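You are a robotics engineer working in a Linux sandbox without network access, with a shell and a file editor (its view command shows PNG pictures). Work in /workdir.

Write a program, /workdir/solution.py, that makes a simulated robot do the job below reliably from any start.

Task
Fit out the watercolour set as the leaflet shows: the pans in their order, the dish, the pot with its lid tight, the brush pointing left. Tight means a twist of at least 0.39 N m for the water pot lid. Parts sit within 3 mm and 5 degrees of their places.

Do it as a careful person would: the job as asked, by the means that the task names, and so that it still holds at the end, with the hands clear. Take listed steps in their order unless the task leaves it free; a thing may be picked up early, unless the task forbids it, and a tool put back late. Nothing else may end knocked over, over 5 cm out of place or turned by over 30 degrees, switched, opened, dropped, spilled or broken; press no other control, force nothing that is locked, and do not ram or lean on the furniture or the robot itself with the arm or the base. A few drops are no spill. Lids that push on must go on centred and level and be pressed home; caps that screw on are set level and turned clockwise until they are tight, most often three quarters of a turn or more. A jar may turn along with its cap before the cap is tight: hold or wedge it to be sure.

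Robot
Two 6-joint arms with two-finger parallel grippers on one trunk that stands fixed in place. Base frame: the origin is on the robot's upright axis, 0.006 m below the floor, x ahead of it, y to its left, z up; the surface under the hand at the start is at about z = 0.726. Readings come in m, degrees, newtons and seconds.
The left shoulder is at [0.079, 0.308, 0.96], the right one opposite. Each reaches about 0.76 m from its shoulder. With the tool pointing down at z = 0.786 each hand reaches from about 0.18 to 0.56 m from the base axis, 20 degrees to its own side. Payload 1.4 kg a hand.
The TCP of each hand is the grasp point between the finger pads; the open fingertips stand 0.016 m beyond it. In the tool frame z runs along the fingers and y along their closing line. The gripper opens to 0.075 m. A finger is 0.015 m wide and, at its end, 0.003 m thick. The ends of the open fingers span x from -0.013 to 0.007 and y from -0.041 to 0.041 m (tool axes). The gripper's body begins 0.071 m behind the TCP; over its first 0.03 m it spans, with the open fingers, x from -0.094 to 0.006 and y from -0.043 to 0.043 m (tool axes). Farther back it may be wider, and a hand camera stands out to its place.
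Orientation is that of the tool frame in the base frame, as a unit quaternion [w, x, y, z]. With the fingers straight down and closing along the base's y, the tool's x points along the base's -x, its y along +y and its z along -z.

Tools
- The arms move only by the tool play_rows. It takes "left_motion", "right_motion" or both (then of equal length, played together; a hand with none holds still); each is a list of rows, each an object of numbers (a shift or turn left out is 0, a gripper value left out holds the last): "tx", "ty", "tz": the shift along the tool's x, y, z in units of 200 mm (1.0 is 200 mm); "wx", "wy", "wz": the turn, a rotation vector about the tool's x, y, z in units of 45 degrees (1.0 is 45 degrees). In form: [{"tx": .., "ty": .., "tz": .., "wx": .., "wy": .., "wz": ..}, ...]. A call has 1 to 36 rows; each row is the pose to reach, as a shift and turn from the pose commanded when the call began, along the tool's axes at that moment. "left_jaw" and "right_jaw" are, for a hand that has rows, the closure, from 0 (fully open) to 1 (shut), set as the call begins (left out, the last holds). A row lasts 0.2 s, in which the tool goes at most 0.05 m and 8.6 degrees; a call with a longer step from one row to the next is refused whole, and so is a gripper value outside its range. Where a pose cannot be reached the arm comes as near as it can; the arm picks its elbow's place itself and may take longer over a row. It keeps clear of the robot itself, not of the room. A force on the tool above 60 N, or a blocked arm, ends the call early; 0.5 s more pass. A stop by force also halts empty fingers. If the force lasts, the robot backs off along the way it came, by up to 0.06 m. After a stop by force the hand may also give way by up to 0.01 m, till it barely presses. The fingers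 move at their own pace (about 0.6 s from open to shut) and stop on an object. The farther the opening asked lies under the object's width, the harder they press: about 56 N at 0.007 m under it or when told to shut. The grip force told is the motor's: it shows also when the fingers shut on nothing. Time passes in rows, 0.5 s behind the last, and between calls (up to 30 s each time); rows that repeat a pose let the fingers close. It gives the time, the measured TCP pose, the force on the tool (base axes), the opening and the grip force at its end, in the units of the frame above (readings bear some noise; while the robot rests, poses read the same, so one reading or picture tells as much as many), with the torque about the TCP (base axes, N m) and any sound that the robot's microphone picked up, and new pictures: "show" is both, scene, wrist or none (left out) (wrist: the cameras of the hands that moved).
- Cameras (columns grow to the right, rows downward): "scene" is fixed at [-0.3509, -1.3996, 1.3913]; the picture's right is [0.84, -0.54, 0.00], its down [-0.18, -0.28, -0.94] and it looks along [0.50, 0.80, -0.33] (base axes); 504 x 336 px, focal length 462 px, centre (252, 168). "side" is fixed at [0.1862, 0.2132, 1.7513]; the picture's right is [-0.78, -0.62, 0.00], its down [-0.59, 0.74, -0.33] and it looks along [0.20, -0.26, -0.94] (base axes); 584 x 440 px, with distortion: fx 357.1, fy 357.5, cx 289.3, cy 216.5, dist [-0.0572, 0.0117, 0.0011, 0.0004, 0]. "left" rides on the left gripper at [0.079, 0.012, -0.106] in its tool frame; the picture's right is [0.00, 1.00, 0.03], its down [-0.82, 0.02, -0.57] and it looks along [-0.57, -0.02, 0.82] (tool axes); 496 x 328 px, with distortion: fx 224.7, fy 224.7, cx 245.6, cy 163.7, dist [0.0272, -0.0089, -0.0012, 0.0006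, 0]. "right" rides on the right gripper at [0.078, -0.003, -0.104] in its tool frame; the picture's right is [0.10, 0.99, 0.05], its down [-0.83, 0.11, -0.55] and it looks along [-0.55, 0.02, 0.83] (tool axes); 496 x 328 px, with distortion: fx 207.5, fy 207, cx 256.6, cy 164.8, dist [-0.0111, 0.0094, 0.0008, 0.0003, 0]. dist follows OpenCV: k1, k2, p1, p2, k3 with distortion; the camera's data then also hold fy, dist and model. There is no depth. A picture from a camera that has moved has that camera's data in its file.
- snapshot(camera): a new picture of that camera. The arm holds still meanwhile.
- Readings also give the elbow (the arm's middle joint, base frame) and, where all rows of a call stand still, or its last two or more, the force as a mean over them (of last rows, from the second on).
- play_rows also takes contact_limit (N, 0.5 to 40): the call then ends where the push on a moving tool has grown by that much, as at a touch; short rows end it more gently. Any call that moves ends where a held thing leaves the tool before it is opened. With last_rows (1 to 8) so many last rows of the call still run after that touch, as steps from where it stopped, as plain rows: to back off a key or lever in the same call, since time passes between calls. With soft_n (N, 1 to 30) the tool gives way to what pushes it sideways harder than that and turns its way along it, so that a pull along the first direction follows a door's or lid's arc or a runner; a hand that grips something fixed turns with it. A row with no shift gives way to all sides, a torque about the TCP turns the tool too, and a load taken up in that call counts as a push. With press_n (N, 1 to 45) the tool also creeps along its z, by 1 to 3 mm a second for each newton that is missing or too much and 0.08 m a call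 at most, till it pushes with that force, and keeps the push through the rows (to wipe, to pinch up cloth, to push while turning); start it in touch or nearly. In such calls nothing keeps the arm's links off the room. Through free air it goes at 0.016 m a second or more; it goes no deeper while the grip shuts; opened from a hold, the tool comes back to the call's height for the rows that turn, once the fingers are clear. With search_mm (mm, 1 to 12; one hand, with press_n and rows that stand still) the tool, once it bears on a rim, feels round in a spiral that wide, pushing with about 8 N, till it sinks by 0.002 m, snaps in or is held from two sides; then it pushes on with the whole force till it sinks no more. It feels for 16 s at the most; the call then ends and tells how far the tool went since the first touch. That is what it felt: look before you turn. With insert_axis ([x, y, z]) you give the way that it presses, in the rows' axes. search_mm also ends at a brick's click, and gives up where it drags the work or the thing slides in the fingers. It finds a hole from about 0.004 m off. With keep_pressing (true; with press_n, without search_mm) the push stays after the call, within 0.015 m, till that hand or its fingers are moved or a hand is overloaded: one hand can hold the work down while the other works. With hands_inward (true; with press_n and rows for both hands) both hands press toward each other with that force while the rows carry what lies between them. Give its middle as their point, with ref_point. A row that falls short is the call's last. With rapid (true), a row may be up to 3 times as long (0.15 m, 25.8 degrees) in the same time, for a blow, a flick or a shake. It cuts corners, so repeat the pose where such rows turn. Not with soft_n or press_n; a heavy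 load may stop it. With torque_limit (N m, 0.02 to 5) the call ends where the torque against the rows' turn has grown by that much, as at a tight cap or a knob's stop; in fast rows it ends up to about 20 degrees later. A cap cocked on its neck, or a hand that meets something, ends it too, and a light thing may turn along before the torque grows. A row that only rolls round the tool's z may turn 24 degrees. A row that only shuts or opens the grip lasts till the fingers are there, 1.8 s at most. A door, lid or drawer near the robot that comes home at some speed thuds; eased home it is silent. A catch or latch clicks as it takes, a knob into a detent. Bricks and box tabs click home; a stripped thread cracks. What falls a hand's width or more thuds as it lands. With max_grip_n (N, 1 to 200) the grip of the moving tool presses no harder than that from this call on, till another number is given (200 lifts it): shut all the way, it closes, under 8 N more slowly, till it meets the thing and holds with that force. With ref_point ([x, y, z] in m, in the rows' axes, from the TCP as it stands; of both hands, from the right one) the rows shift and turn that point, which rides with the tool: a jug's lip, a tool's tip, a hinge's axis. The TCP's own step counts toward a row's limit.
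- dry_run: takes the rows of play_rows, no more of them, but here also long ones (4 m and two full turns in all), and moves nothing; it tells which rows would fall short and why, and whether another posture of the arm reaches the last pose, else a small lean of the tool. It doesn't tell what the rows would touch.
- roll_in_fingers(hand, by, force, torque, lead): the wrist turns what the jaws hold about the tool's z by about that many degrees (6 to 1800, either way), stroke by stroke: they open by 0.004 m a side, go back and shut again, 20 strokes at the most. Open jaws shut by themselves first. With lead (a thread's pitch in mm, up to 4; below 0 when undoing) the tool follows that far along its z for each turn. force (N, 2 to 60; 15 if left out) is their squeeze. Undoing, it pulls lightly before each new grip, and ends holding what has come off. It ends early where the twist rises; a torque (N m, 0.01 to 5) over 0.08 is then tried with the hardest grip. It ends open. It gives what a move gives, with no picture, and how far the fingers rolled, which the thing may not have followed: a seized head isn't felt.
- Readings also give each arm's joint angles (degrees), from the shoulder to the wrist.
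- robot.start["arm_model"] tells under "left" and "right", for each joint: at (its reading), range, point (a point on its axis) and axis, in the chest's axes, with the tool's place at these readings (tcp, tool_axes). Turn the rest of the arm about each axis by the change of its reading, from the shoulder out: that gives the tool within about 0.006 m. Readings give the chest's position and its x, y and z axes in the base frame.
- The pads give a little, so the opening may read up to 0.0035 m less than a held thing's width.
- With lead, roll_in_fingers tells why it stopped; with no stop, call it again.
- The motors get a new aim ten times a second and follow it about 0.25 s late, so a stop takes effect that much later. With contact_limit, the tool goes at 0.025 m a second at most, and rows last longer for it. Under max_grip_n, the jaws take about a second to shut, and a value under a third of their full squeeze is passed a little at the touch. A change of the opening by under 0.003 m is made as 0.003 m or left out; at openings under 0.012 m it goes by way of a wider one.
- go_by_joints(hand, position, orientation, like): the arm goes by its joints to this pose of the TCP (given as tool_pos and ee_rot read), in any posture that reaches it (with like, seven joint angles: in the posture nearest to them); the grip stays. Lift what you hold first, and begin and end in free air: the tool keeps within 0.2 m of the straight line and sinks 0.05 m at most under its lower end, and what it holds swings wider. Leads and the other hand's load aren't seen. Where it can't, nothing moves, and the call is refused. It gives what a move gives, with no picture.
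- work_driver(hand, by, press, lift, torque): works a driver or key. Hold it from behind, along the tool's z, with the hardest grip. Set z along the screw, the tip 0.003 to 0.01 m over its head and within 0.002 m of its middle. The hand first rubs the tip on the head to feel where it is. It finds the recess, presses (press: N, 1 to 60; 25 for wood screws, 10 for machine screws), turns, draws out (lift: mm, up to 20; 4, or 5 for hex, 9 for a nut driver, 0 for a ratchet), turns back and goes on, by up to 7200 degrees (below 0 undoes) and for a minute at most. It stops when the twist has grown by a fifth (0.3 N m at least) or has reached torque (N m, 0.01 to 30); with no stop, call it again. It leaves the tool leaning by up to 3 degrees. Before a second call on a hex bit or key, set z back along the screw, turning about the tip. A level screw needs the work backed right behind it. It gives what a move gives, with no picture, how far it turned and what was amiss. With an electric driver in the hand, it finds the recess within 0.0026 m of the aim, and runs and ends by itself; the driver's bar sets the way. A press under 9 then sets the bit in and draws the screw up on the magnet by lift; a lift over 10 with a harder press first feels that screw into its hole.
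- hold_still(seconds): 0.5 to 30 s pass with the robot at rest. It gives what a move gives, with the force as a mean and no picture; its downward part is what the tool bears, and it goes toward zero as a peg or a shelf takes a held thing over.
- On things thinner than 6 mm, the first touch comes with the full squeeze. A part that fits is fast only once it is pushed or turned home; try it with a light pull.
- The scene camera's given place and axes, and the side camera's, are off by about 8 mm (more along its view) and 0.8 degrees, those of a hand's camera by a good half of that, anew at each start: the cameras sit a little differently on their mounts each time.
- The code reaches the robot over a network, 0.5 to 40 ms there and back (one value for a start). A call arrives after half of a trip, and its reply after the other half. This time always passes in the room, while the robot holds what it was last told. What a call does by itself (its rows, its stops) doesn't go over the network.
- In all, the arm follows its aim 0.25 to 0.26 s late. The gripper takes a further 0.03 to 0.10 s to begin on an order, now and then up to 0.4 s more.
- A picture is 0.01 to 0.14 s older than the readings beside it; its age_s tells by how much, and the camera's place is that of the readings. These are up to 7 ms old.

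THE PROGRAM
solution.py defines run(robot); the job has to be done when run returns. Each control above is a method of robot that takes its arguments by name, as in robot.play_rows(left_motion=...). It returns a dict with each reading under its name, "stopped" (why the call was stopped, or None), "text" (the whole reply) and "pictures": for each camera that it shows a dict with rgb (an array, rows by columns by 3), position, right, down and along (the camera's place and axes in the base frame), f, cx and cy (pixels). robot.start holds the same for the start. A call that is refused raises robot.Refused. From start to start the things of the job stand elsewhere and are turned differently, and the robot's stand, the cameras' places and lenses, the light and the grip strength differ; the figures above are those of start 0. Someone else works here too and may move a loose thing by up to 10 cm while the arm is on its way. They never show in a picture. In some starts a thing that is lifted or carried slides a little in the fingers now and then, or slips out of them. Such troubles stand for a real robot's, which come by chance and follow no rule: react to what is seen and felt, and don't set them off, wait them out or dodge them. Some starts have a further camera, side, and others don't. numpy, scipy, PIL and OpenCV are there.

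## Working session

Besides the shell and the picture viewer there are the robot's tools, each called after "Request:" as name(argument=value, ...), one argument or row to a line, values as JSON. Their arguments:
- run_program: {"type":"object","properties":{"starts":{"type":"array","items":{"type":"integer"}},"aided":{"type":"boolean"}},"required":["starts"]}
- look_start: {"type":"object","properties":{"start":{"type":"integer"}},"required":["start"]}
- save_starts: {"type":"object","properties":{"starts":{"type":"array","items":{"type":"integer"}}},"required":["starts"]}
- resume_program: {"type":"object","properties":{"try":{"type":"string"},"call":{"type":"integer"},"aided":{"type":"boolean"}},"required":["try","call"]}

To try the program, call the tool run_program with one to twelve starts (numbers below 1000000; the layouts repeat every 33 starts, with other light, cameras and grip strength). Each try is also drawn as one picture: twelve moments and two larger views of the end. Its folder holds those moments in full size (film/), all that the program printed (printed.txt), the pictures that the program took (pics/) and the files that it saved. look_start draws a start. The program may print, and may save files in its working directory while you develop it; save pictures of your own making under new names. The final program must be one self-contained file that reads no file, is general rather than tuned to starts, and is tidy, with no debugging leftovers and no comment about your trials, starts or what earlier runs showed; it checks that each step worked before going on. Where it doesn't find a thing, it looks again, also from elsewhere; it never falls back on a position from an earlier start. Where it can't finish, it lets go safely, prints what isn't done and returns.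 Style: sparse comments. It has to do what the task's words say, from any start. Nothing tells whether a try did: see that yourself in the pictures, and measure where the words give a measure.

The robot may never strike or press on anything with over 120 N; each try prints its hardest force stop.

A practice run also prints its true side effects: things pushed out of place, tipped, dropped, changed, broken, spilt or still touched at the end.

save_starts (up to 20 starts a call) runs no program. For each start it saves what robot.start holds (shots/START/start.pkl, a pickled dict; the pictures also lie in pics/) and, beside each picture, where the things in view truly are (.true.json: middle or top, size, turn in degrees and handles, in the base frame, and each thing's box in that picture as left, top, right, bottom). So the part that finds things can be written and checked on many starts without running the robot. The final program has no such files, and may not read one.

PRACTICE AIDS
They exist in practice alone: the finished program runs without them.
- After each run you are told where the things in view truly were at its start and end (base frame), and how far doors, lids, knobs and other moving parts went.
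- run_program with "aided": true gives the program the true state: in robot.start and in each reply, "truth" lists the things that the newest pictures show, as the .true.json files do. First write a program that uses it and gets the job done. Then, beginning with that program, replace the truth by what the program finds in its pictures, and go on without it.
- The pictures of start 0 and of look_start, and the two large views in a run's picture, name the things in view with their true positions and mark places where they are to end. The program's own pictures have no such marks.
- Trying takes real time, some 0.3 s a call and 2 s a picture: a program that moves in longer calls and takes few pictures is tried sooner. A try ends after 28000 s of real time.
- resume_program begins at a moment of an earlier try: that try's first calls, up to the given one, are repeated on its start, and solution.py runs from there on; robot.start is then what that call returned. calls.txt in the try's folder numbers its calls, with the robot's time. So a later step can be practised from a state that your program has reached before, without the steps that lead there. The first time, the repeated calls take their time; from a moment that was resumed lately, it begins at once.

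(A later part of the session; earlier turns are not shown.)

```bash
cd /workdir/dev && cat src/60_hand.py src/65_parts.py
```

```text
# ---------------------------------------------------------------- hands

OPEN = 0.075
ROW_UNITS = np.repeat([0.2, 45 * DEG], 3)
# How far an arm's errors may go: trunk turn, joint zeros, sag, tool turn, base shift, stretch of the workspace.
ERROR_SPREAD = np.r_[np.r_[[1.8] * 3, 1.8, 1.2, 1.2, 3, 1.6, 1.6, 0.3, 0.5, 2, 1.5, [0.2] * 3] * DEG,
                     [4 * MM] * 3, [0.4 * MM] * 9]
# Friction makes each joint trail its command by its drag. After a run-up it is known to which side.
DRAG = np.array([0.03, 0.22, 0.13, 0.53, 0.43, 0.53]) * DEG
RUN_UP = np.array([-0.1, 1.05, 0.3, -1.35, -1.3, -1.45]) * DEG


class Trouble(Exception):
    """A step didn't work out."""


class Hand:
    """One arm. Poses are true poses: the readings corrected by the errors learnt from the pictures."""

    def __init__(self, robot, name):
        self.robot, self.name, self.reply = robot, name, robot.start
        chest = pose(np.array(robot.start["chest axes"], float).T, robot.start["chest position"])
        self.chain = Chain(robot.start["arm_model"][name], chest)
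        self.side = np.sign(self.chain.base[1])
        self.errors, self.lead = np.zeros(len(ERROR_SPREAD)), np.zeros(6)
        self.command, self.aim, self.sense = self.reading, self.reading, np.zeros(6)
        self.mount = self.told_mount = inv(self.reading) @ View(robot.start["pictures"][name]).T
        self.carried, self.white = {}, 230.0
        self.home = self.polar(30, 0.25, 0.97, 0)

    @property
    def reading(self):
        return pose(from_quaternion(self.reply[self.name + "_ee_rot"]), self.reply[self.name + "_tool_pos"])

    @property
    def gap(self):
        return self.reply[self.name + "_finger_gap"]

    @property
    def T(self):
        return self.true(self.reading)

    def error_basis(self, read):
        q = self.chain.solve(read)[0]
        _, joints, axes = self.chain.walk(q)
        about = lambda axes, points: np.hstack([np.cross(axes, read[:3, 3] - points), axes]).T
        J = about(axes, joints)
        lever = np.sum(np.cross(EZ, apply(read, [-0.02, 0, -0.1]) - joints) * axes, 1) / 0.1
        place = (read[:3, 3] - [0.4, 0.15 * self.side, 0.8]) / 0.1
        return np.hstack([about(np.eye(3), self.chain.base * EZ), J, (J * lever)[:, 1:5],
                          about(read[:3, :3].T, read[:3, 3]), np.eye(6, 3), np.kron(np.eye(6, 3), place)])

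    def true(self, read):
        return nudge(read, self.error_basis(read) @ self.errors)

    def read(self, T):
        read = T
        for _ in range(3):
            read = nudge(T, -self.error_basis(read) @ self.errors)
        return read

    def room(self, T):
        rough = self.chain.solve(T)[1]
        return rough if rough < -0.5 else self.chain.solve(self.read(T))[1]

    def bearing(self, p):
        return np.arctan2(p[1] - self.chain.base[1], p[0] - self.chain.base[0])

    def facing(self, p, pitch=0.0, roll=0.0):
        """The tool at p, pointing down, leaning outward by pitch and rolled about its own axis."""
        return pose(rot(EZ * self.bearing(p)) @ rot(-EY * pitch) @ rot(EZ * roll) @ DOWN, p)

    def polar(self, bearing, radius, z, pitch):
        """A pose by its bearing (degrees, outward of straight ahead) and distance from the arm's base."""
        x, y, _ = self.chain.base + radius * rot(EZ * bearing * DEG * self.side)[:, 0]
        return self.facing((x, y, z), pitch * DEG)

    def aimed(self, target, distance, roll=0, pitch=0):
        """A pose from which the camera sees the target clear of the fingers, or None."""
        back = shift(-self.mount[:3, 3] - distance * unit([-0.3, 0, 0.95]))
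        for more in (*range(0, 50, 5), *range(-5, -50, -5)):
            T = self.facing(target, (pitch + more) * DEG, roll * DEG) @ back
            eye = (T @ self.mount)[:2, 3]
            clear = eye[0] > 0.16 and norm(eye - self.chain.base[:2]) > 0.13 and T[2, 3] > target[2] + 0.06
            if clear and self.room(T) > 5 * DEG:
                return T
        return None

    def raised(self, T, by):
        """T lifted, and drawn in as far as the reach demands."""
        inward = -rot(EZ * self.bearing(T[:3, 3]))[:, 0]
        read = self.read(shift(EZ * by) @ T)
        reached = (back for back in np.arange(0, 0.3, 2 * MM) if self.chain.solve(shift(inward * back) @ read)[1] > DEG)
        return shift(EZ * by + inward * next(reached, 0)) @ T

    def play(self, reads, opening=None, **options):
        """Command these readings, one a row."""
        if opening is not None:
            options[self.name + "_jaw"] = float(np.clip(1 - opening / OPEN, 0, 1))
        for first in range(0, len(reads), 36):
            steps = [np.round(gap_between(np.eye(4), inv(self.command) @ read) / ROW_UNITS, 3)
                     for read in reads[first:first + 36]]
            rows = [dict(zip(("tx", "ty", "tz", "wx", "wy", "wz"), step.tolist())) for step in steps]
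            self.reply = self.robot.play_rows(**{self.name + "_motion": rows}, **options)
            self.command = self.command @ nudge(np.eye(4), steps[-1] * ROW_UNITS)
            astray = norm(gap_between(self.command, self.reading)[:3]) > 0.02
            why = self.reply["stopped"] or astray and "it fell short"
            if why or "out of reach" in self.reply["text"]:
                self.settle()
            if why:
                raise Trouble("%s hand: %s" % (self.name, why))

    def settle(self):
        """After a move that was cut short, make the commanded pose a known one again."""
        self.command, like = self.reading, np.zeros(7)
        like[self.chain.used] = self.chain.solve(self.command)[0] / DEG
        with contextlib.suppress(self.robot.Refused):
            self.reply = self.robot.go_by_joints(hand=self.name, position=self.command[:3, 3].tolist(),
                                                 orientation=to_quaternion(self.command).tolist(), like=like.tolist())

    def between(self, A, B, pace, rate=7.5 * DEG):
        d = gap_between(A, B)
        n = int(max(1, np.ceil(norm(d[:3]) / pace), np.ceil(norm(d[3:]) / rate)))
        return [nudge(A, d * (i + 1) / n) for i in range(n)]

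    def arc(self, start, goal):
        """Rows from one reading to another by way of the joints, with the height changing evenly."""
        q0, q1 = self.chain.solve(start)[0], self.chain.solve(goal)[0]
        path = []
        for t in np.linspace(0, 1, 81)[1:-1]:
            A = self.chain.walk(q0 + (q1 - q0) * t)[0]
            level = shift(0, 0, start[2, 3] + (goal[2, 3] - start[2, 3]) * t - A[2, 3]) @ A
            path.append(level if self.chain.solve(level)[1] > 0 else A)
        path.append(goal)
        rows = [start]
        for here, ahead in zip(path, path[1:] + [None]):
            d = None if ahead is None else gap_between(rows[-1], ahead)
            if d is None or norm(d[:3]) > 0.03 or norm(d[3:]) > 7.5 * DEG:
                rows += self.between(rows[-1], here, 0.035)
        return rows

    def step(self, d, pace=0.006, **options):
        """Shift the command by d."""
        goal = self.chain.nearest(self.read(self.raised(shift(d) @ self.true(self.command), 0)))
        self.play(self.between(self.command, goal, pace) + [goal], **options)

    def command_for(self, T, more=0):
        return self.chain.nearest(self.read(nudge(T, self.lead)), DRAG * self.sense + more)

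    def move(self, T, **options):
        """Go exactly to a pose nearby, in free air."""
        self.aim, self.sense = T, np.sign(RUN_UP)
        above, goal = self.command_for(T, -RUN_UP), self.command_for(T)
        rows = self.between(self.command, above, 7 * MM, 3 * DEG) + [above] + self.between(above, goal, 2 * MM) + [goal]
        self.play(rows, **options)
        most = spread(2.5, 0.8)
        note('miss', gap_between(self.T, T) / U, 'lead', self.lead / U, 'trail', (self.chain.solve(self.command)[0] - self.chain.solve(self.reading)[0]) / DEG)
        self.lead = np.clip(self.lead + 0.35 * np.clip(gap_between(self.T, T), -most, most), -most, most)

    def creep(self, T, **options):
        """Go straight on from an exact move, slowly enough for a touch."""
        turning = self.chain.solve(self.read(T))[0] - self.chain.solve(self.read(self.aim))[0]
        self.sense = np.where(np.abs(turning) > 0.1 * DEG, np.sign(turning), self.sense)
        path, self.aim = self.between(self.aim, T, 0.9 * MM, 1.2 * DEG), T
        self.play([self.command_for(A) for A in path + [T]], **options)

    def set_jaw(self, opening, rows=3, **options):
        self.play([self.command] * rows, opening, **options)

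    def look(self):
        """A picture taken at rest."""
        for _ in range(3):
            view = View(self.robot.snapshot(camera=self.name)["pictures"][self.name])
            if norm(gap_between(view.T, self.reading @ self.told_mount)[:3]) < 0.4 * MM:
                break
            self.play([self.command] * 2)
        view.hand, view.reading, view.gap = self, self.reading, self.gap
        view.eye, view.grazing, view.found = None, [], {}
        return self.locate(view)

    @functools.lru_cache(64)
    def body(self, gap):
        """Points on fingers, gripper, wrist and camera, in the tool's frame."""
        points = []
        for z in (16, 13, 9, 4, -2, -9, -17, -26, -35, -44, -53, -64):
            thick = np.interp(-z, -FINGER_OUTER[:, 2], FINGER_OUTER[:, 1])
            back = np.interp(-z, -FINGER_INNER[1:, 2], FINGER_INNER[1:, 0])
            across = [side * (gap / 2 / MM + t) for side in (-1, 1) for t in (0, thick)]
            points += itertools.product(np.linspace(back, 6.5, 4), across, [z])
        points += itertools.product(np.linspace(-94, 8, 5), np.linspace(-48, 48, 5), (-66, -100))
        points += itertools.product((-80, -8), (-38, 38), (-140, -195))
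        camera = apply(self.told_mount, np.array(list(itertools.product((-20, -7, 7, 20), (-9, 9), (-18, 0)))) * MM)
        return np.vstack([np.array(points) * MM, camera])

    def locate(self, view):
        view.tool = self.true(view.reading)
        view.T = view.tool @ self.mount
        view.free[:] = 1
        blank_gripper(view, view.tool, view.gap + 6 * MM * bool(self.carried))
        return view

    def learn_mount(self, views):
        """Find how the camera sits from the fingers' outline, which stays sharp in the mean of the views."""
        view = View(dict(self.robot.start["pictures"][self.name], rgb=np.mean([v.rgb for v in views], 0)))
        view.T = self.mount
        model = finger_shape(np.mean([v.gap for v in views]))
        moves = np.array(list(itertools.product(np.arange(-12, 13) * MM, repeat=3)))
        T = shift(moves[sweep(view, model, np.eye(4), moves).argmax()])
        fit = fit_pose(view, lambda eye: model, T, np.r_[[4 * MM] * 3, [0.3 * DEG] * 3])
        if fit.support > 0.7:
            self.mount = inv(fit.T) @ self.mount
        self.white = np.median([v.white for v in views])


def learn_errors(hands, views, holder, board, k):
    """Fit both arms' errors, the poses of holder and board and the set's scale to what the views saw of them."""
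    views = [view for view in views if view.eye is not None or view.grazing]
    bases = [view.hand.error_basis(view.reading) * ERROR_SPREAD for view in views]
    units = np.r_[[MM] * 3, [DEG] * 3]
    level = 0.1 * DEG if slope(holder) < 1.3 * DEG and any(view.grazing for view in views) else 2 * DEG

    def unpack(x):
        return (nudge(holder, x[:6] * units), nudge(board, np.r_[x[6:9], 0, 0, x[9]] * units), MM * (1 + x[10] / 100),
                dict(zip(hands, x[11:].reshape(len(hands), -1))))

    def misfit(x):
        H, B, scale, errors = unpack(x)
        one_trunk = (errors[hands[0]] - errors[hands[1]])[:3] * 6
        out = [x[11:], one_trunk, [x[10] / 3], x[6:10] / 50, H[:2, 2] / level]
        for view, basis in zip(views, bases):
            tool = nudge(view.reading, basis @ errors[view.hand])
            if view.eye is not None:
                d = gap_between(tool, H @ pose(view.eye, view.eye[:3, 3] * scale) @ inv(view.hand.mount))
                d /= units * np.repeat([0.9, 0.2], 3) * max(1, norm(view.eye[:3, 3]) / 250) ** 2
                out.append(d / (1 + d @ d / 25) ** 0.4)
            if view.grazing:
                rays, points, tangents = map(np.array, zip(*view.grazing))
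                C = inv(B) @ tool @ view.hand.mount
                sight = points * scale - C[:3, 3]
                d = np.sum(unit(np.cross(rays @ C[:3, :3].T, tangents)) * unit(sight), 1) / 0.005
                out.append(d / (1 + d * d / 6) ** 0.4)
        return np.concatenate(out)

    x = np.concatenate([np.zeros(10), [(k / MM - 1) * 100]] + [hand.errors / ERROR_SPREAD for hand in hands])
    holder, board, k, errors = unpack(least_squares(misfit, x, max_nfev=15, ftol=1e-3).x)
    for hand in hands:
        hand.errors = errors[hand] * ERROR_SPREAD
    return holder, board, k
# ---------------------------------------------------------------- parts

TIP = np.array([0.5, 0, 10.15]) * MM  # the middle of the fingertip, which reaches TIP_R beyond it
TIP_R = 5.85 * MM


def grip_pose(depth, pitch, yaw=0.0, along=0.0):
    """The tool in a part's frame, its tips reaching this deep and leaning about the closing line."""
    corner = TIP_R * (np.cos(pitch) + abs(np.sin(pitch)) + 1) / 2
    return shift(along, 0, corner - depth) @ turn(EZ * yaw) @ turn(-EY * pitch) @ pose(DOWN) @ shift(-TIP)


class Grip:
    def __init__(self, T, width, cost, spare=7 * MM, neat=True):
        self.T, self.width, self.cost, self.opening, self.neat = T, width, cost, width + 2 * spare, neat


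class Part:
    """A round part. Its frame lies in the middle of its top; sizes are in mm at scale 1.

    rim is where its foot meets the mouth of its seat, in the holder's frame; from there it sinks by depth.
    path leads the low edge of its tilted foot in: height over the rim, push past its place, share of the tilt."""
    period, tries, plain, tip, squeeze, push, leeway = 0.0, 6, 0.55, 11.0, 40, 1.5, 6
    path = ((4, -2.4, 1), (-2.4, -2.4, 1), (-3.8, 4, 1), (-3.8, 4, 0))
    give, play = 6, np.array([12, 12, 0.03])  # how freely a fit may shift it along its axes, and turn it about them

    def __init__(self, name):
        self.name, self.T, self.home, self.taken_from = name, None, None, None
        self.failures, self.last_hold, self.failed_holds = 0, None, []

    def shape(self, eye, k):
        return self.outline(eye, k)

    def shapes(self):
        return [self.shape]

    def guesses(self, view, T, k):
        return [T]

    def turns(self):
        """The turns that leave the part looking the same."""
        return [turn(EZ * a * DEG) for a in range(0, 360, 15)]

    def entries(self, sight):
        """Ways to slide it into its seat, each with the tilt that goes with it. The camera is least sure along its sight."""
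        return [(way, np.cross(EZ, way) * self.tip * DEG) for way in np.outer((1, -1), unit(sight * [1, 1, 0]))]

    def low_edge(self, way, k):
        return shift((np.sign(self.tip) * way * (*self.half, 0) - self.height * EZ) * k)

    def clamped(self, T):
        """Its pose in the tool's frame, once the jaws have centred and squared it."""
        return pose(swing(T[:3, 2], T[:3, 2] * [1, 0, 1]) @ T[:3, :3], T[:3, 3] * [1, 0, 1])

    def grips(self, k):
        return [Grip(grip_pose(self.bite * MM, pitch * DEG), 2 * self.half[1] * k, ((pitch - 8) / 30) ** 2)
                for pitch in (-10, 0, 10, 20, 28, 35, 42, 48)]

    def box(self, T, k):
        return T @ shift(0, 0, -self.height / 2 * k), np.r_[self.half, self.height / 2] * k, not self.period

    def points(self, k):
        T, half, is_round = self.box(np.eye(4), k)
        rim = ring((0, 0, 0), half[0], ANY, 12) if is_round else rectangle((0, 0, 0), *half[:2], ANY, 7 * MM, 0, -3 * MM)
        return apply(T, np.vstack([rim[:, :3] + side * half[2] * EZ for side in (-1, 1)]))

    def sunk(self, k):
        """How deep in its seat the part is let go, with the fingertips clear of the holder."""
        return min(self.depth * k, self.height * k - (self.bite + 2) * MM)

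    def seat(self, k, above=None):
        """The part's pose in the holder's frame: seated, or with its foot this high above the rim."""
        return shift(np.add(self.rim, (0, 0, self.height)) * k + EZ * (-self.depth * k if above is None else above))


class Pan(Part):
    half, height, depth, bite = (PAN_X, PAN_Y), PAN_Z, 6.0, 6.3
    period, tries, plain, play = np.pi, 24, 0.75, np.array([12, 12, 8])
    path = ((4, -2.2, 1), (-2.7, -2.2, 1), (-3.8, 3.6, 1), (-3.8, 3.6, 0))
    check = staticmethod(looks_like_pan)

    def __init__(self, paint):
        super().__init__(paint + " pan")
        ink = np.array(PAINTS[paint]) - 0.8
        self.paint, self.ink, self.rim = paint, 1.2 * ink / np.abs(ink).sum(), None
        self.unlike = np.full(len(PAINTS), 0.15)  # how unlike each paint it looked in its plainest view

    def outline(self, eye, k):
        return paint_shape(eye, k, self.ink)

    def shape(self, eye, k):
        return pan_shape(eye, k, self.ink)

    def shapes(self):
        return [self.shape, functools.partial(backlit_pan_shape, ink=self.ink)]

    def turns(self):
        return [np.eye(4), turn(EZ * np.pi)]

    def entries(self, sight):
        return [(np.array([x, y, 0]), np.array([-7 * y, 11 * x, 0]) * DEG) for x, y in itertools.product((-1, 1), repeat=2)]

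    def clamped(self, T):
        across = T[:3, np.abs(T[1, :2]).argmax()]
        return pose(swing(across, across * EY) @ T[:3, :3], T[:3, 3] * [1, 0, 1])

    def grips(self, k):
        """By the ends or by the sides; a far pan also nearer to one edge, or askew so that the jaws square it."""
        grips = []
        for yaw, half, near, cost in ((0, PAN_Y, 5, 0), (90, PAN_X, 12, 0.5)):
            ways = [(pitch, 0, 0) for pitch in (-30, -20, -10, 0, 10, 20, 28, 35, 42)]
            ways += itertools.product((30, 34, 38, 41, 44, 47, 50), [near], (0, -18, 18))
            for pitch, along, askew in ways:
                T = turn(EZ * yaw * DEG) @ grip_pose(self.bite * MM, pitch * DEG, askew * DEG, -along * MM)
                grips.append(Grip(T, 2 * half * k, ((pitch - 8) / 30) ** 2 + cost + 0.6 * bool(along) + 2 * bool(askew),
                                  (5 + 6 * bool(askew)) * MM, not along))
        return grips


class Dish(Part):
    half, height, depth, bite, rim = (DISH_R, DISH_R), DISH_Z, 5.5, 9.0, (*DISH_SEAT, 0)
    outline, shape, check = staticmethod(dish_shape), staticmethod(shaded_dish_shape), staticmethod(looks_like_dish)


class Pot(Part):
    half, height, depth, bite, rim = (POT_R, POT_R), POT_Z, 13.4, 25.0, (*POT_SEAT, 0)
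    outline, check, squeeze = staticmethod(pot_shape), staticmethod(looks_like_pot), 200
    path = ((4, -2.6, 1), (-3, -2.6, 1), (-7, -2.2, 1), (-9, 3, 1), (-9.5, 3, 0))


class Lid(Part):
    half, height, depth, bite, rim = (LID_R, LID_R), LID_Z, 5.8, 9.0, (*POT_SEAT, POT_Z - Pot.depth)
    outline, check, tip, squeeze, push = staticmethod(lid_shape), staticmethod(looks_like_lid), -10, 200, 0.5
    path = ((4, -2.6, 1), (-2.2, -2.6, 1), (-3.2, 3, 1), (-3.2, 3, 0))

    def shape(self, eye, k):
        return glossy_lid_shape(eye, k)

    def sunk(self, k):
        return self.depth * k


class Jar(Part):
    """The pot with its lid screwed on."""
    half, height, depth, bite, rim, squeeze = Lid.half, JAR_Z, Pot.depth, Lid.bite, Pot.rim, Lid.squeeze
    outline, shape, check, path = staticmethod(jar_shape), staticmethod(jar_shape), staticmethod(looks_like_lid), Pot.path


class Brush(Part):
    """Its frame lies in its middle."""
    half, height, depth, bite, rim = (96.4, BRUSH_R), BRUSH_R, 6.0, 7.0, (np.mean(CRADLE_XS), CRADLE_Y, CRADLE_Z)
    period, leeway, path = 2 * np.pi, 1.3, ((4, 0, 0), (-3, 0, 0))
    give, play = np.array([6, 6, 1]), np.array([0.03, 6, 8])
    outline, check = staticmethod(brush_shape), staticmethod(looks_like_brush)

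    def sunk(self, k):
        return self.depth * k

    def guesses(self, view, T, k):
        """Either way round, about the middle of the red stretch."""
        xs = np.arange(-100, 160, 2.0)
        red = np.tanh(redness(view.sample(view.project(apply(T, np.outer(xs, EX) * k)))))
        middle = xs[np.convolve(red, np.ones(65), "same").argmax()]
        return [T @ shift(middle * k, 0, 0) @ turn(EZ * a) @ shift(-31 * k, 0, 0) for a in (0, np.pi)]

    def turns(self):
        return [turn(EX * a * DEG) for a in range(-48, 49, 8)]

    def entries(self, sight):
        return [(np.zeros(3), np.zeros(3))]

    def clamped(self, T):
        x = unit(T[:3, 0] * [1, 0, 1])
        y = -np.sign(x[0]) * EY
        return pose(np.column_stack([x, y, np.cross(x, y)]), T[:3, 3] * [1, 0, 1])

    def grips(self, k):
        """The camera looks down on the ferrule or on the end of the handle. Off its rests it allows only a short bite."""
        ways = itertools.product(((0, 0), (np.pi, 28 * k)), (-15, 0, 10, 20, 30, 38), (0, 3))
        return [Grip(shift(x, 0, 0) @ grip_pose((self.bite - less) * MM, pitch * DEG, yaw), 2 * BRUSH_R * k,
                     ((pitch - 8) / 30) ** 2 + 0.4 * less + 0.2 * bool(x)) for (yaw, x), pitch, less in ways]

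    def box(self, T, k):
        return T, np.r_[self.half, BRUSH_R] * k, False


def distances(points, box):
    """How far the points lie from a box or an upright cylinder; below 0 inside it."""
    T, half, is_round = box
    P = np.abs(apply(inv(T), points))
    if is_round:
        P[..., 0], P[..., 1] = norm(P[..., :2]), 0
    P -= half
    return norm(np.maximum(P, 0)) + np.minimum(P.max(-1), 0)


def clearance(points, boxes, margin=0.0):
    return min((np.min(distances(points, box) - margin) for box in boxes), default=np.inf)
```

```bash
cd /workdir/dev && cat src/70_bench.py src/80_plan.py dbg.py
```

```text
# ---------------------------------------------------------------- what lies where

# Outlooks: bearing, distance from the arm's base, height, pitch.
HIGH = ((20, 0.34, 0.96, 0), (-15, 0.32, 0.98, 0), (-45, 0.36, 0.96, 0), (-50, 0.24, 0.98, 0), (-25, 0.17, 0.93, -12),
        (15, 0.17, 0.93, -12))
LOW = ((-22, 0.21, 0.87, -8), (-22, 0.32, 0.87, 0), (-22, 0.43, 0.88, 0), (-12, 0.47, 0.9, 10), (14, 0.47, 0.9, 10),
       (20, 0.41, 0.9, 0), (20, 0.32, 0.88, 0), (20, 0.21, 0.87, -8))
WIDE = ((-38, 0.33, 0.87, 0), (-36, 0.46, 0.88, 10), (-22, 0.55, 0.88, 22), (0, 0.55, 0.88, 22), (16, 0.55, 0.88, 22),
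        (32, 0.44, 0.88, 5), (40, 0.3, 0.87, 0), (0, 0.4, 0.86, 0), (0, 0.28, 0.86, -5))


class Bench:
    def __init__(self, robot):
        self.hands = [Hand(robot, name) for name in ("left", "right")]
        self.pans = [Pan(paint) for paint in PAINTS]
        self.dish, self.pot, self.lid, self.brush = Dish("dish"), Pot("pot"), Lid("lid"), Brush("brush")
        self.jar, self.tight, self.on_rests = Jar("closed pot"), False, True
        self.parts = self.pans + [self.dish, self.pot, self.lid, self.brush]
        self.holder, self.holder_at_first, self.board, self.k = None, None, None, MM

    @property
    def table(self):
        return self.board[2, 3] - BOARD_Z * self.k

    @property
    def sheet(self):
        """The plane in which the leaflet leans, behind the board."""
        return self.board @ shift(BOARD_X * self.k + 0.025, 0, 0) @ pose(rot(EY * 20 * DEG) @ np.array([-EY, EZ, -EX]).T)

    def inside(self, slab, half, p):
        """How far inside the outline of the board or the holder a point lies."""
        return np.min(np.array(half) * self.k - np.abs(apply(inv(slab), p)[..., :2]), -1)

    def on_board(self, p):
        return self.inside(self.board, (BOARD_X, BOARD_Y), p)

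    def on_holder(self, p):
        return self.inside(self.holder, (HOLDER_X, HOLDER_Y), p)

    def ground(self, p):
        if self.on_holder(p) > 0:
            return self.holder[2, 3]
        return self.board[2, 3] if self.on_board(p) > 0 else self.table

    def level(self, part, p):
        """The height of the part's frame when it lies at p. The brush starts out on two rests."""
        raised = part is self.brush and self.on_rests and (part.T is None or norm(p[:2] - part.T[:2, 3]) < 0.025)
        return self.ground(p) + (REST_Z if raised else part.height) * self.k

    def boxes(self, *without):
        """All that a hand must keep clear of."""
        k = self.k
        slab = lambda T, *half: (T @ shift(0, 0, -half[2] * k), np.array(half) * k, False)
        fixed = [slab(shift(0, 0, self.table), 2000, 2000, 100), slab(self.board, BOARD_X, BOARD_Y, 20),
                 slab(self.holder, HOLDER_X, HOLDER_Y, 20), slab(self.sheet @ shift(0.07, 0.1, 0.01), 260, 190, 50),
                 slab(self.board @ shift(0.07, -BOARD_Y * k - 0.14, 0.08), 100, 80, 50),
                 (shift(0, 0, self.hands[0].chain.base[2] - 0.16), np.array([0.158, 0.47, 0.1]), False)]
        fixed += [(shift(hand.chain.base), np.array([0.078, 0.078, 0.13]), True) for hand in self.hands]
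        fixed += [slab(self.holder @ shift(np.array([x, CRADLE_Y, CRADLE_Z]) * k), 5, 10, 7) for x in CRADLE_XS]
        return fixed + [part.box(part.T, k) for part in self.parts if part.T is not None and part not in without]

    def travel(self, hand, goal, opening=None):
        """Up, across and down, no higher than what lies between demands."""
        start, ends = hand.command, (hand.true(hand.command), goal)
        if self.board is None:
            heights, boxes = [max(T[2, 3] for T in ends)], []
        else:
            heights, boxes = min(T[2, 3] for T in ends) + np.arange(0, 0.2, 0.015), self.boxes(*hand.carried)
        points = np.vstack([hand.body(opening or hand.gap)] + [apply(T, part.points(self.k)) for part, T in hand.carried.items()])
        best = -np.inf, None
        for z in heights:
            arc = hand.arc(*[hand.read(hand.raised(T, max(z - T[2, 3], 0))) for T in ends])
            free = clearance(np.array([apply(hand.true(read), points) for read in arc]), boxes)
            if free > best[0] + 2 * MM:
                best = free, arc
            if free > 0.015:
                break
        arc, end = best[1], hand.read(goal)
        rows = hand.between(start, arc[0], 0.015) + arc + arc[-1:] + hand.between(arc[-1], end, 0.015) + [end] * 2
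        hand.play(rows, opening)

    def park(self, hand):
        if norm(gap_between(hand.T, hand.home)[:3]) > 0.04:
            self.travel(hand, hand.home)

    def other(self, hand):
        return self.hands[hand is self.hands[0]]

    def holding(self, part):
        return next((hand for hand in self.hands if part in hand.carried), None)

    def tour(self, hand, poses):
        self.park(self.other(hand))
        for T in poses:
            if T is not None:
                with contextlib.suppress(Trouble):
                    self.travel(hand, hand.raised(T, 0), None if hand.carried else OPEN)
                yield hand.look()

    def holder_edges(self, eye):
        """The edges of the holder and of the pans in it, without those that seated parts hide."""
        seated = [part for part in self.parts if part.home is not None]
        models = [holder_shape(eye, self.k)]
        for pan in (part for part in seated if part in self.pans):
            at = pan.seat(self.k)[:3, 3]
            models.append(scaled(pan.outline(eye - at, self.k)[::3], 1, at))
            models[-1][:, 12] = 30 + seated.index(pan)
        model = np.vstack(models)
        sight = model[:, None, :3] + unit(eye - model[:, None, :3]) * np.arange(0, 0.08, 4 * MM)[:, None]
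        shown = np.ones(len(model), bool)
        for i, part in enumerate(seated):
            shown &= (distances(sight, part.box(part.home, self.k)).min(1) > 1.8 * MM) | (model[:, 12] == 30 + i)
        return model[shown]

    def fit_holder(self, view, search=8 * MM, turns=(0,)):
        return fit_pose(view, self.holder_edges, self.holder, spread(8, 2), search, turns, reaches=(4, 3, 2, 1.5))

    def spot_holder(self, view):
        """The whole holder, near where it was or anywhere in the view; None if it isn't plainly there."""
        seats = [seat for seat, part in ((8, self.dish), (9, self.pot)) if part.home is None]
        if self.holder is None:
            return find_holder(view, 0.75, self.k, self.holder_edges, seats)
        fit = self.fit_holder(view, 12 * MM)
        return fit if whole_holder(fit, seats) else find_holder(view, self.holder[2, 3], self.k, self.holder_edges, seats)

    def calibrate(self):
        """Find holder and board, and learn from many views of them where the hands truly are."""
        def keep(view, fit):
            if fit is not None:
                eye = inv(fit.T) @ view.T
                view.eye, self.holder = pose(eye, eye[:3, 3] / self.k), fit.T

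        def learn(board):
            self.holder, board, self.k = learn_errors(self.hands, views, self.holder, board, self.k)
            for view in views:
                view.hand.locate(view)
            return board

        views = []
        for aside in (0, -14, 14):
            for hand in self.hands:
                seen = list(self.tour(hand, [hand.polar(bearing + aside, *rest) for bearing, *rest in HIGH]))
                hand.learn_mount(seen)
                for view in map(hand.locate, seen):
                    keep(view, self.spot_holder(view))
                views += seen
            if self.holder is not None:
                break
        else:
            raise Trouble("the holder wasn't found")
        learn(np.eye(4))
        for hand in self.hands[::-1]:
            aims = ((0.33, 0, 0), (0.27, -55, 0), (0.22, -30, 10), (0.2, 0, 0), (0.22, 40, 15), (0.26, 70, 0))
            for view in self.tour(hand, (hand.aimed(self.holder[:3, 3], *aim) for aim in aims)):
                keep(view, self.spot_holder(view))
                views.append(view)
                learn(np.eye(4))
            for view in self.tour(hand, [hand.polar(*outlook) for outlook in LOW]):
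                fit = self.fit_holder(view)
                keep(view, fit if whole_holder(fit) else None)
                views.append(view)
        learn(np.eye(4))
        board = find_board(views, self.holder[2, 3] - HOLDER_Z * self.k, self.k)
        if board is None:
            raise Trouble("the work board wasn't found")
        for _ in range(2):
            for view in views:
                view.grazing = board_rays(view, board, self.k)
            board = learn(board)
        self.board, self.holder_at_first = board, self.holder
        return views

    def read_leaflet(self, views):
        """Give each pan the pocket in which the leaflet shows its colour."""
        hand = self.hands[1]
        closer = (hand.aimed(apply(self.sheet, (x, 0.06, 0)), 0.27, 0, 30) for x in (0.2, 0.1, 0.28, 0, -0.1))
        readings = [paint_costs(tints) for view in views if (tints := read_panel(view, self.sheet)) is not None]
        for view in self.tour(hand, closer) if len(readings) < 2 else ():
            if (tints := read_panel(view, self.sheet)) is not None:
                readings.append(paint_costs(tints))
        if not readings:
            print("The leaflet couldn't be read: the pans go in the order of the colour wheel.")
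        pockets = linear_sum_assignment(sum(readings))[1] if readings else range(8)
        note('leaflet', len(readings), pockets)
        for pan, pocket in zip(self.pans, pockets):
            pan.rim = pocket_middle(pocket)

    def groups(self, views, samples, anywhere):
        """Sightings of parts like these, gathered by place: (weight, pose, tint), the best supported first."""
        def possible(view, p):
            return ((anywhere or self.on_holder(p) < 0.01) and norm(p[:2] - self.board[:2, 3]) < 0.62
                    and clearance(np.linspace(p, view.T[:3, 3], 20), leaflet) > -0.01)

        seen, leaflet = [], self.boxes()[3:4]
        levels = [self.table + 6 * MM] + [self.holder[2, 3] - 3 * MM] * anywhere
        for view, part in itertools.product(views, samples):
            if part not in view.found:
                view.found[part] = [fit for z in levels for fit in sightings(view, part, z, self.k, possible)]
            for fit in view.found[part]:
                p = view.on_plane(view.project(fit.T[:3, 3]), self.level(part, fit.T[:3, 3]))
                if possible(view, p) and abs(fit.T[2, 3] - p[2]) < 0.02:
                    weight = (fit.support * fit.least) ** 2 * min(1.5, (0.3 / norm(p - view.T[:3, 3])) ** 2)
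                    seen.append((weight, pose(rot(EZ * heading(fit.T)), p), tint_of(view, fit.T, self.k), view.hand))
        main = max(self.hands, key=lambda hand: sum(s[0] for s in seen if s[3] is hand))
        groups = []
        for s in sorted(seen, key=lambda s: -s[0]):
            group = next((g for g in groups if norm(g[0][1][:2, 3] - s[1][:2, 3]) < 0.024), None)
            groups.append([s]) if group is None else group.append(s)
        out = []
        for group in groups:
            weights = np.array([s[0] for s in group])
            T = pose(group[0][1], np.average([s[1][:3, 3] for s in group], 0, weights ** 3))
            # Glare only ever adds white, so the deeper tints are the truer ones.
            tints = sorted([s[2] for s in group if s[3] is main] or [s[2] for s in group], key=min)
            out.append((weights.sum(), T, tints[len(tints) // 4]))
        return sorted(out, key=lambda g: -g[0])

    def assign(self, views, wanted):
        """Set the poses of the wanted parts from the views. Returns those that weren't found."""
        found = []
        for kin in [self.pans] + [[part] for part in self.parts[8:]]:
            if not set(kin) & set(wanted):
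                continue
            anywhere = any(part.T is not None for part in kin if part in wanted)
            groups = [g for g in self.groups(views, kin[:1] + kin[3:5], anywhere) if g[0] > 0.8]
            cost = np.full((len(kin), len(groups) + len(kin)), 0.8)
            for (i, part), (j, (weight, T, tint)) in itertools.product(enumerate(kin), enumerate(groups)):
                cost[i, j] = 0.6 / (1 + weight) + (kin is self.pans) * paint_costs([tint])[i, 0]
                if part not in wanted and part.T is not None:
                    stayed = norm(part.T[:2, 3] - T[:2, 3]) < 0.018
                    cost[i, j] += -1 if stayed else 0.08 + (part.home is not None)
            for i, j in zip(*linear_sum_assignment(cost)):
                if j < len(groups) and kin[i] in wanted:
                    kin[i].T = groups[j][1]
                    found.append(kin[i])
                    note('assign', kin[i].name, cost[i, j], (groups[j][0], groups[j][1][:3, 3] * 1000, groups[j][2]))
        return [part for part in wanted if part not in found]

    def nearest_hand(self, p):
        return min(self.hands, key=lambda hand: norm(p[:2] - hand.chain.base[:2]) - bool(hand.carried))

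    def search(self, wanted, views=()):
        """Look for these parts: in the views at hand, around where they last were, then all over the table."""
        rounds = []
        for p in (np.r_[part.T[:2, 3], self.board[2, 3] + 0.02] for part in wanted if part.T is not None):
            hand = self.nearest_hand(p)
            rounds.append((hand, [hand.aimed(p, 0.24, roll) for roll in (-30, 0, 30)]))
            rounds.append((hand, [hand.aimed(q, 0.2) for q in ring(p, 0.1, ANY, 6)[:, :3] if q[0] > 0.22]))
        hands = self.hands[::-1] if wanted[0] not in self.pans else self.hands
        rounds += [(hand, [hand.polar(*outlook) for outlook in tour]) for tour in (WIDE, LOW) for hand in hands]
        views = list(views)
        wanted = self.assign(views, wanted)
        for hand, poses in rounds:
            if wanted:
                views += self.tour(hand, poses)
                wanted = self.assign(views, wanted)
        if wanted:
            raise Trouble("not found: " + ", ".join(part.name for part in wanted))
# ---------------------------------------------------------------- choosing grips

HAND_OVER = 1.5  # what it costs to put a part down on the way and take it anew


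class Planner(Bench):
    def effort(self, hand, tool, opening, boxes, care):
        """How awkward it is to work with the tool in this pose; infinite if it can't be done."""
        room = hand.room(tool)
        if room < -0.5 * DEG:
            return np.inf
        body = hand.body(opening)
        boxes = [box for box in boxes if norm(box[0][:3, 3] - tool[:3, 3]) < norm(box[1]) + 0.24]
        free = clearance(apply(tool, body), boxes, 0.05 * norm((body - TIP) * [1, 0, 1]))
        if free < -5 * MM:
            return np.inf
        sight = np.arccos(unit(tool[:3, :3] @ (hand.mount[:3, 3] - TIP))[2])
        return (max(1 - room / (14 * DEG), 0) ** 2 + 0.4 * max(1 - free / (1.5 * MM), 0) ** 2
                + (care * max(sight - 50 * DEG, 0) / (20 * DEG)) ** 2 + 6 * (room < 2 * DEG or free < -1.5 * MM))

    def easiest(self, hand, part, grip, T, care=0.5):
        """The least effort, and the tool pose for it, with which the hand holds the part at T."""
        boxes = self.boxes(part, *hand.carried)
        opening = grip.opening if care < 1 else grip.width + 4 * MM
        tools = [T @ S @ grip.T for S in part.turns()]
        return min(((self.effort(hand, tool, opening, boxes, care), tool) for tool in tools), key=lambda e: e[0])

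    def target(self, part):
        """Where the part is let go over its seat."""
        return self.holder @ part.seat(self.k, -part.sunk(self.k))

    def free_spots(self, part):
        """Poses in which the part stands level and clear of all else, each with its cost."""
        boxes = self.boxes(part)[2:]
        radius = norm(part.half) * self.k if part.period else part.half[0] * self.k
        for x, y in itertools.product(np.arange(-0.275, 0.1, 0.03), np.arange(-0.27, 0.34, 0.03)):
            p = apply(self.board, (x, y, 0))
            p[2] = self.ground(p) + part.height * self.k
            free = clearance(p - EZ * (part.height - 10) * self.k, boxes) - radius
            if abs(self.on_board(p)) > radius + 0.012 and free > 0.018:
                yield shift(p), 0.3 * max(1 - free / 0.05, 0)

    def stopover(self, part, holds):
        """The cheapest spot to stand the part on that suits all these pairs of hand and grip."""
        def handy(spot):
            return spot[1] + sum(20 * (norm(spot[0][:2, 3] - hand.chain.base[:2]) - 0.36
                                       - 0.2 * np.sin(slope(grip.T))) ** 2 for hand, grip in holds)

        best = np.inf, None
        for n, (spot, cost) in enumerate(sorted(self.free_spots(part), key=handy)):
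            if n >= 8 and best[1] is not None:
                break
            for yaw in np.arange(0, part.period or 0.1, 22.5 * DEG):
                total, T = cost, spot @ turn(EZ * yaw)
                for hand, grip in holds:
                    total += self.easiest(hand, part, grip, T)[0] if total < best[0] else 0
                best = min(best, (total, T), key=lambda b: b[0])
        return best

    def ways_home(self, part):
        """All pairs of hand and grip, and what it costs to seat the part with each."""
        holds = [(hand, grip) for hand in self.hands for grip in part.grips(self.k)]
        return holds, np.array([self.easiest(hand, part, grip, self.target(part), 1)[0] + grip.cost / 2
                                if grip.neat else np.inf for hand, grip in holds])

    def plan(self, part):
        """Hand, grip and tool pose for taking the part, and a spot to stand it on if it can't go straight home."""
        holds, put = self.ways_home(part)
        takes = [self.easiest(hand, part, grip, part.T) for hand, grip in holds]
        take = np.array([takes[i][0] + grip.cost / 2 + 0.4 * part.failed_holds.count(i) for i, (_, grip) in enumerate(holds)])
        i = np.argmin(take + put)
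        best = take[i] + put[i], i, None
        for i, j in itertools.product(np.argsort(take)[:3], np.argsort(put)[:3]):
            if take[i] + put[j] + HAND_OVER < best[0] - (0.6 if best[2] is not None else 0):
                cost, spot = self.stopover(part, [holds[i], holds[j]])
                best = min(best, (take[i] + put[j] + HAND_OVER + cost / 2, i, spot), key=lambda b: b[0])
        cost, i, spot = best
        if cost == np.inf:
            raise Trouble("no way to bring the %s to its place" % part.name)
        note('plan', part.name, cost, take[i], put[i], put.min(), holds[i][0].name, 'pitch', 180 - slope(holds[i][1].T) / DEG, 'width', holds[i][1].width * 1000, spot is not None and spot[:3, 3] * 1000)
        part.last_hold = i
        return *holds[i], takes[i][1], spot


# ---- development only
import pickle as _pickle, time as _time, traceback as _tb
np.set_printoptions(precision=2, suppress=True, linewidth=200)
_LOG, _TXT = [], []
U = np.array([MM] * 3 + [DEG] * 3)
def note(*a):
    _TXT.append('#%d ' % (len(_LOG) - 1) + ' '.join(' '.join(('%.3g' % x if isinstance(x, float) else str(x)).split()) for x in a))
_look = Hand.look
def _look2(self):
    v = _look(self)
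    v.rec = dict(png=cv2.imencode('.png', v.rgb)[1], hand=self.name, reading=v.reading, gap=v.gap, T=v.T, tool=v.tool, fits=[],
                 reply={k: x for k, x in self.reply.items() if k not in ('pictures', 'text')}, cmd=self.command)
    _LOG.append(v.rec)
    return v
Hand.look = _look2
_fit = fit_pose
def fit_pose(view, shape, T, *a, **k):
    f = _fit(view, shape, T, *a, **k)
    if hasattr(view, 'rec'):
        uv, _, seen = drawn(view, shape(apply(inv(f.T), view.T[:3, 3])), f.T)
        view.rec['fits'].append((uv[seen].astype(np.float32), f.support, f.T, T))
    return f
_follow = Handler.follow
def _follow2(self, view, part, *a, **k):
    f = dict(name=part.name, prior=part.T, holder=self.holder, board=self.board, args=(a, k), T=part.T)
    view.rec.setdefault('follow', []).append(f); view.rec['k'] = self.k
    out = _follow(self, view, part, *a, **k); f['T'] = part.T
    return out
Handler.follow = _follow2
class _Spy:
    def __init__(s, r): s._r = r; s.n = 0; s.truth = []
    def __getattr__(s, n):
        a = getattr(s._r, n)
        if n in ('start', 'Refused'): return a
        def call(**k):
            r = a(**k); s.n += 1
            if r.get('truth'): s.truth = r['truth']
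            extra = [l for l in r['text'].split('\n') if not l.startswith(('left_', 'right_', 'time', 'chest', 'taken', 'left joints', 'right joints', 'truth', 'stops so far', 'stopped in'))]
            if r['stopped'] or extra: note('CALL', s.n, n, r['stopped'], ' | '.join(extra)[:400])
            return r
        return call
_run = run
def run(robot):
    t = _time.time()
    try: _run(_Spy(robot))
    except Exception: note(_tb.format_exc()); print(_tb.format_exc()[-600:])
    note('real time', _time.time() - t, 'cpu', _time.process_time())
    _pickle.dump([dict(robot.start)] + _LOG, open('log.pkl', 'wb'))
    open('notes.txt', 'w').write('\n'.join(_TXT) + '\n')
def st(tag, hand):
    hand.look()
    T = {t['name']: t for t in getattr(hand.robot, 'truth', [])}; r = hand.reply; o = 'left' if hand.name == 'right' else 'right'
    g = lambda n: (T[n]['centre'], T[n]['yaw'], T[n]['tilt']) if n in T else (0, 0, 0)
    p, l = g('water pot'), g('water pot lid')
    note('ST', tag, 'Mz', float(np.dot(r[hand.name + '_ft_torque'], (hand.reading @ list(hand.carried.values())[0])[:3, 2])), 'F', r[hand.name + '_contact_force'], r[o + '_contact_force'], r[o + '_ft_torque'][2], 'lag', gap_between(hand.command, hand.reading)[5] / DEG, 'pot', p[1:], 'rel', (l[1] - p[1]) % 360, 'call', hand.robot.n)
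```

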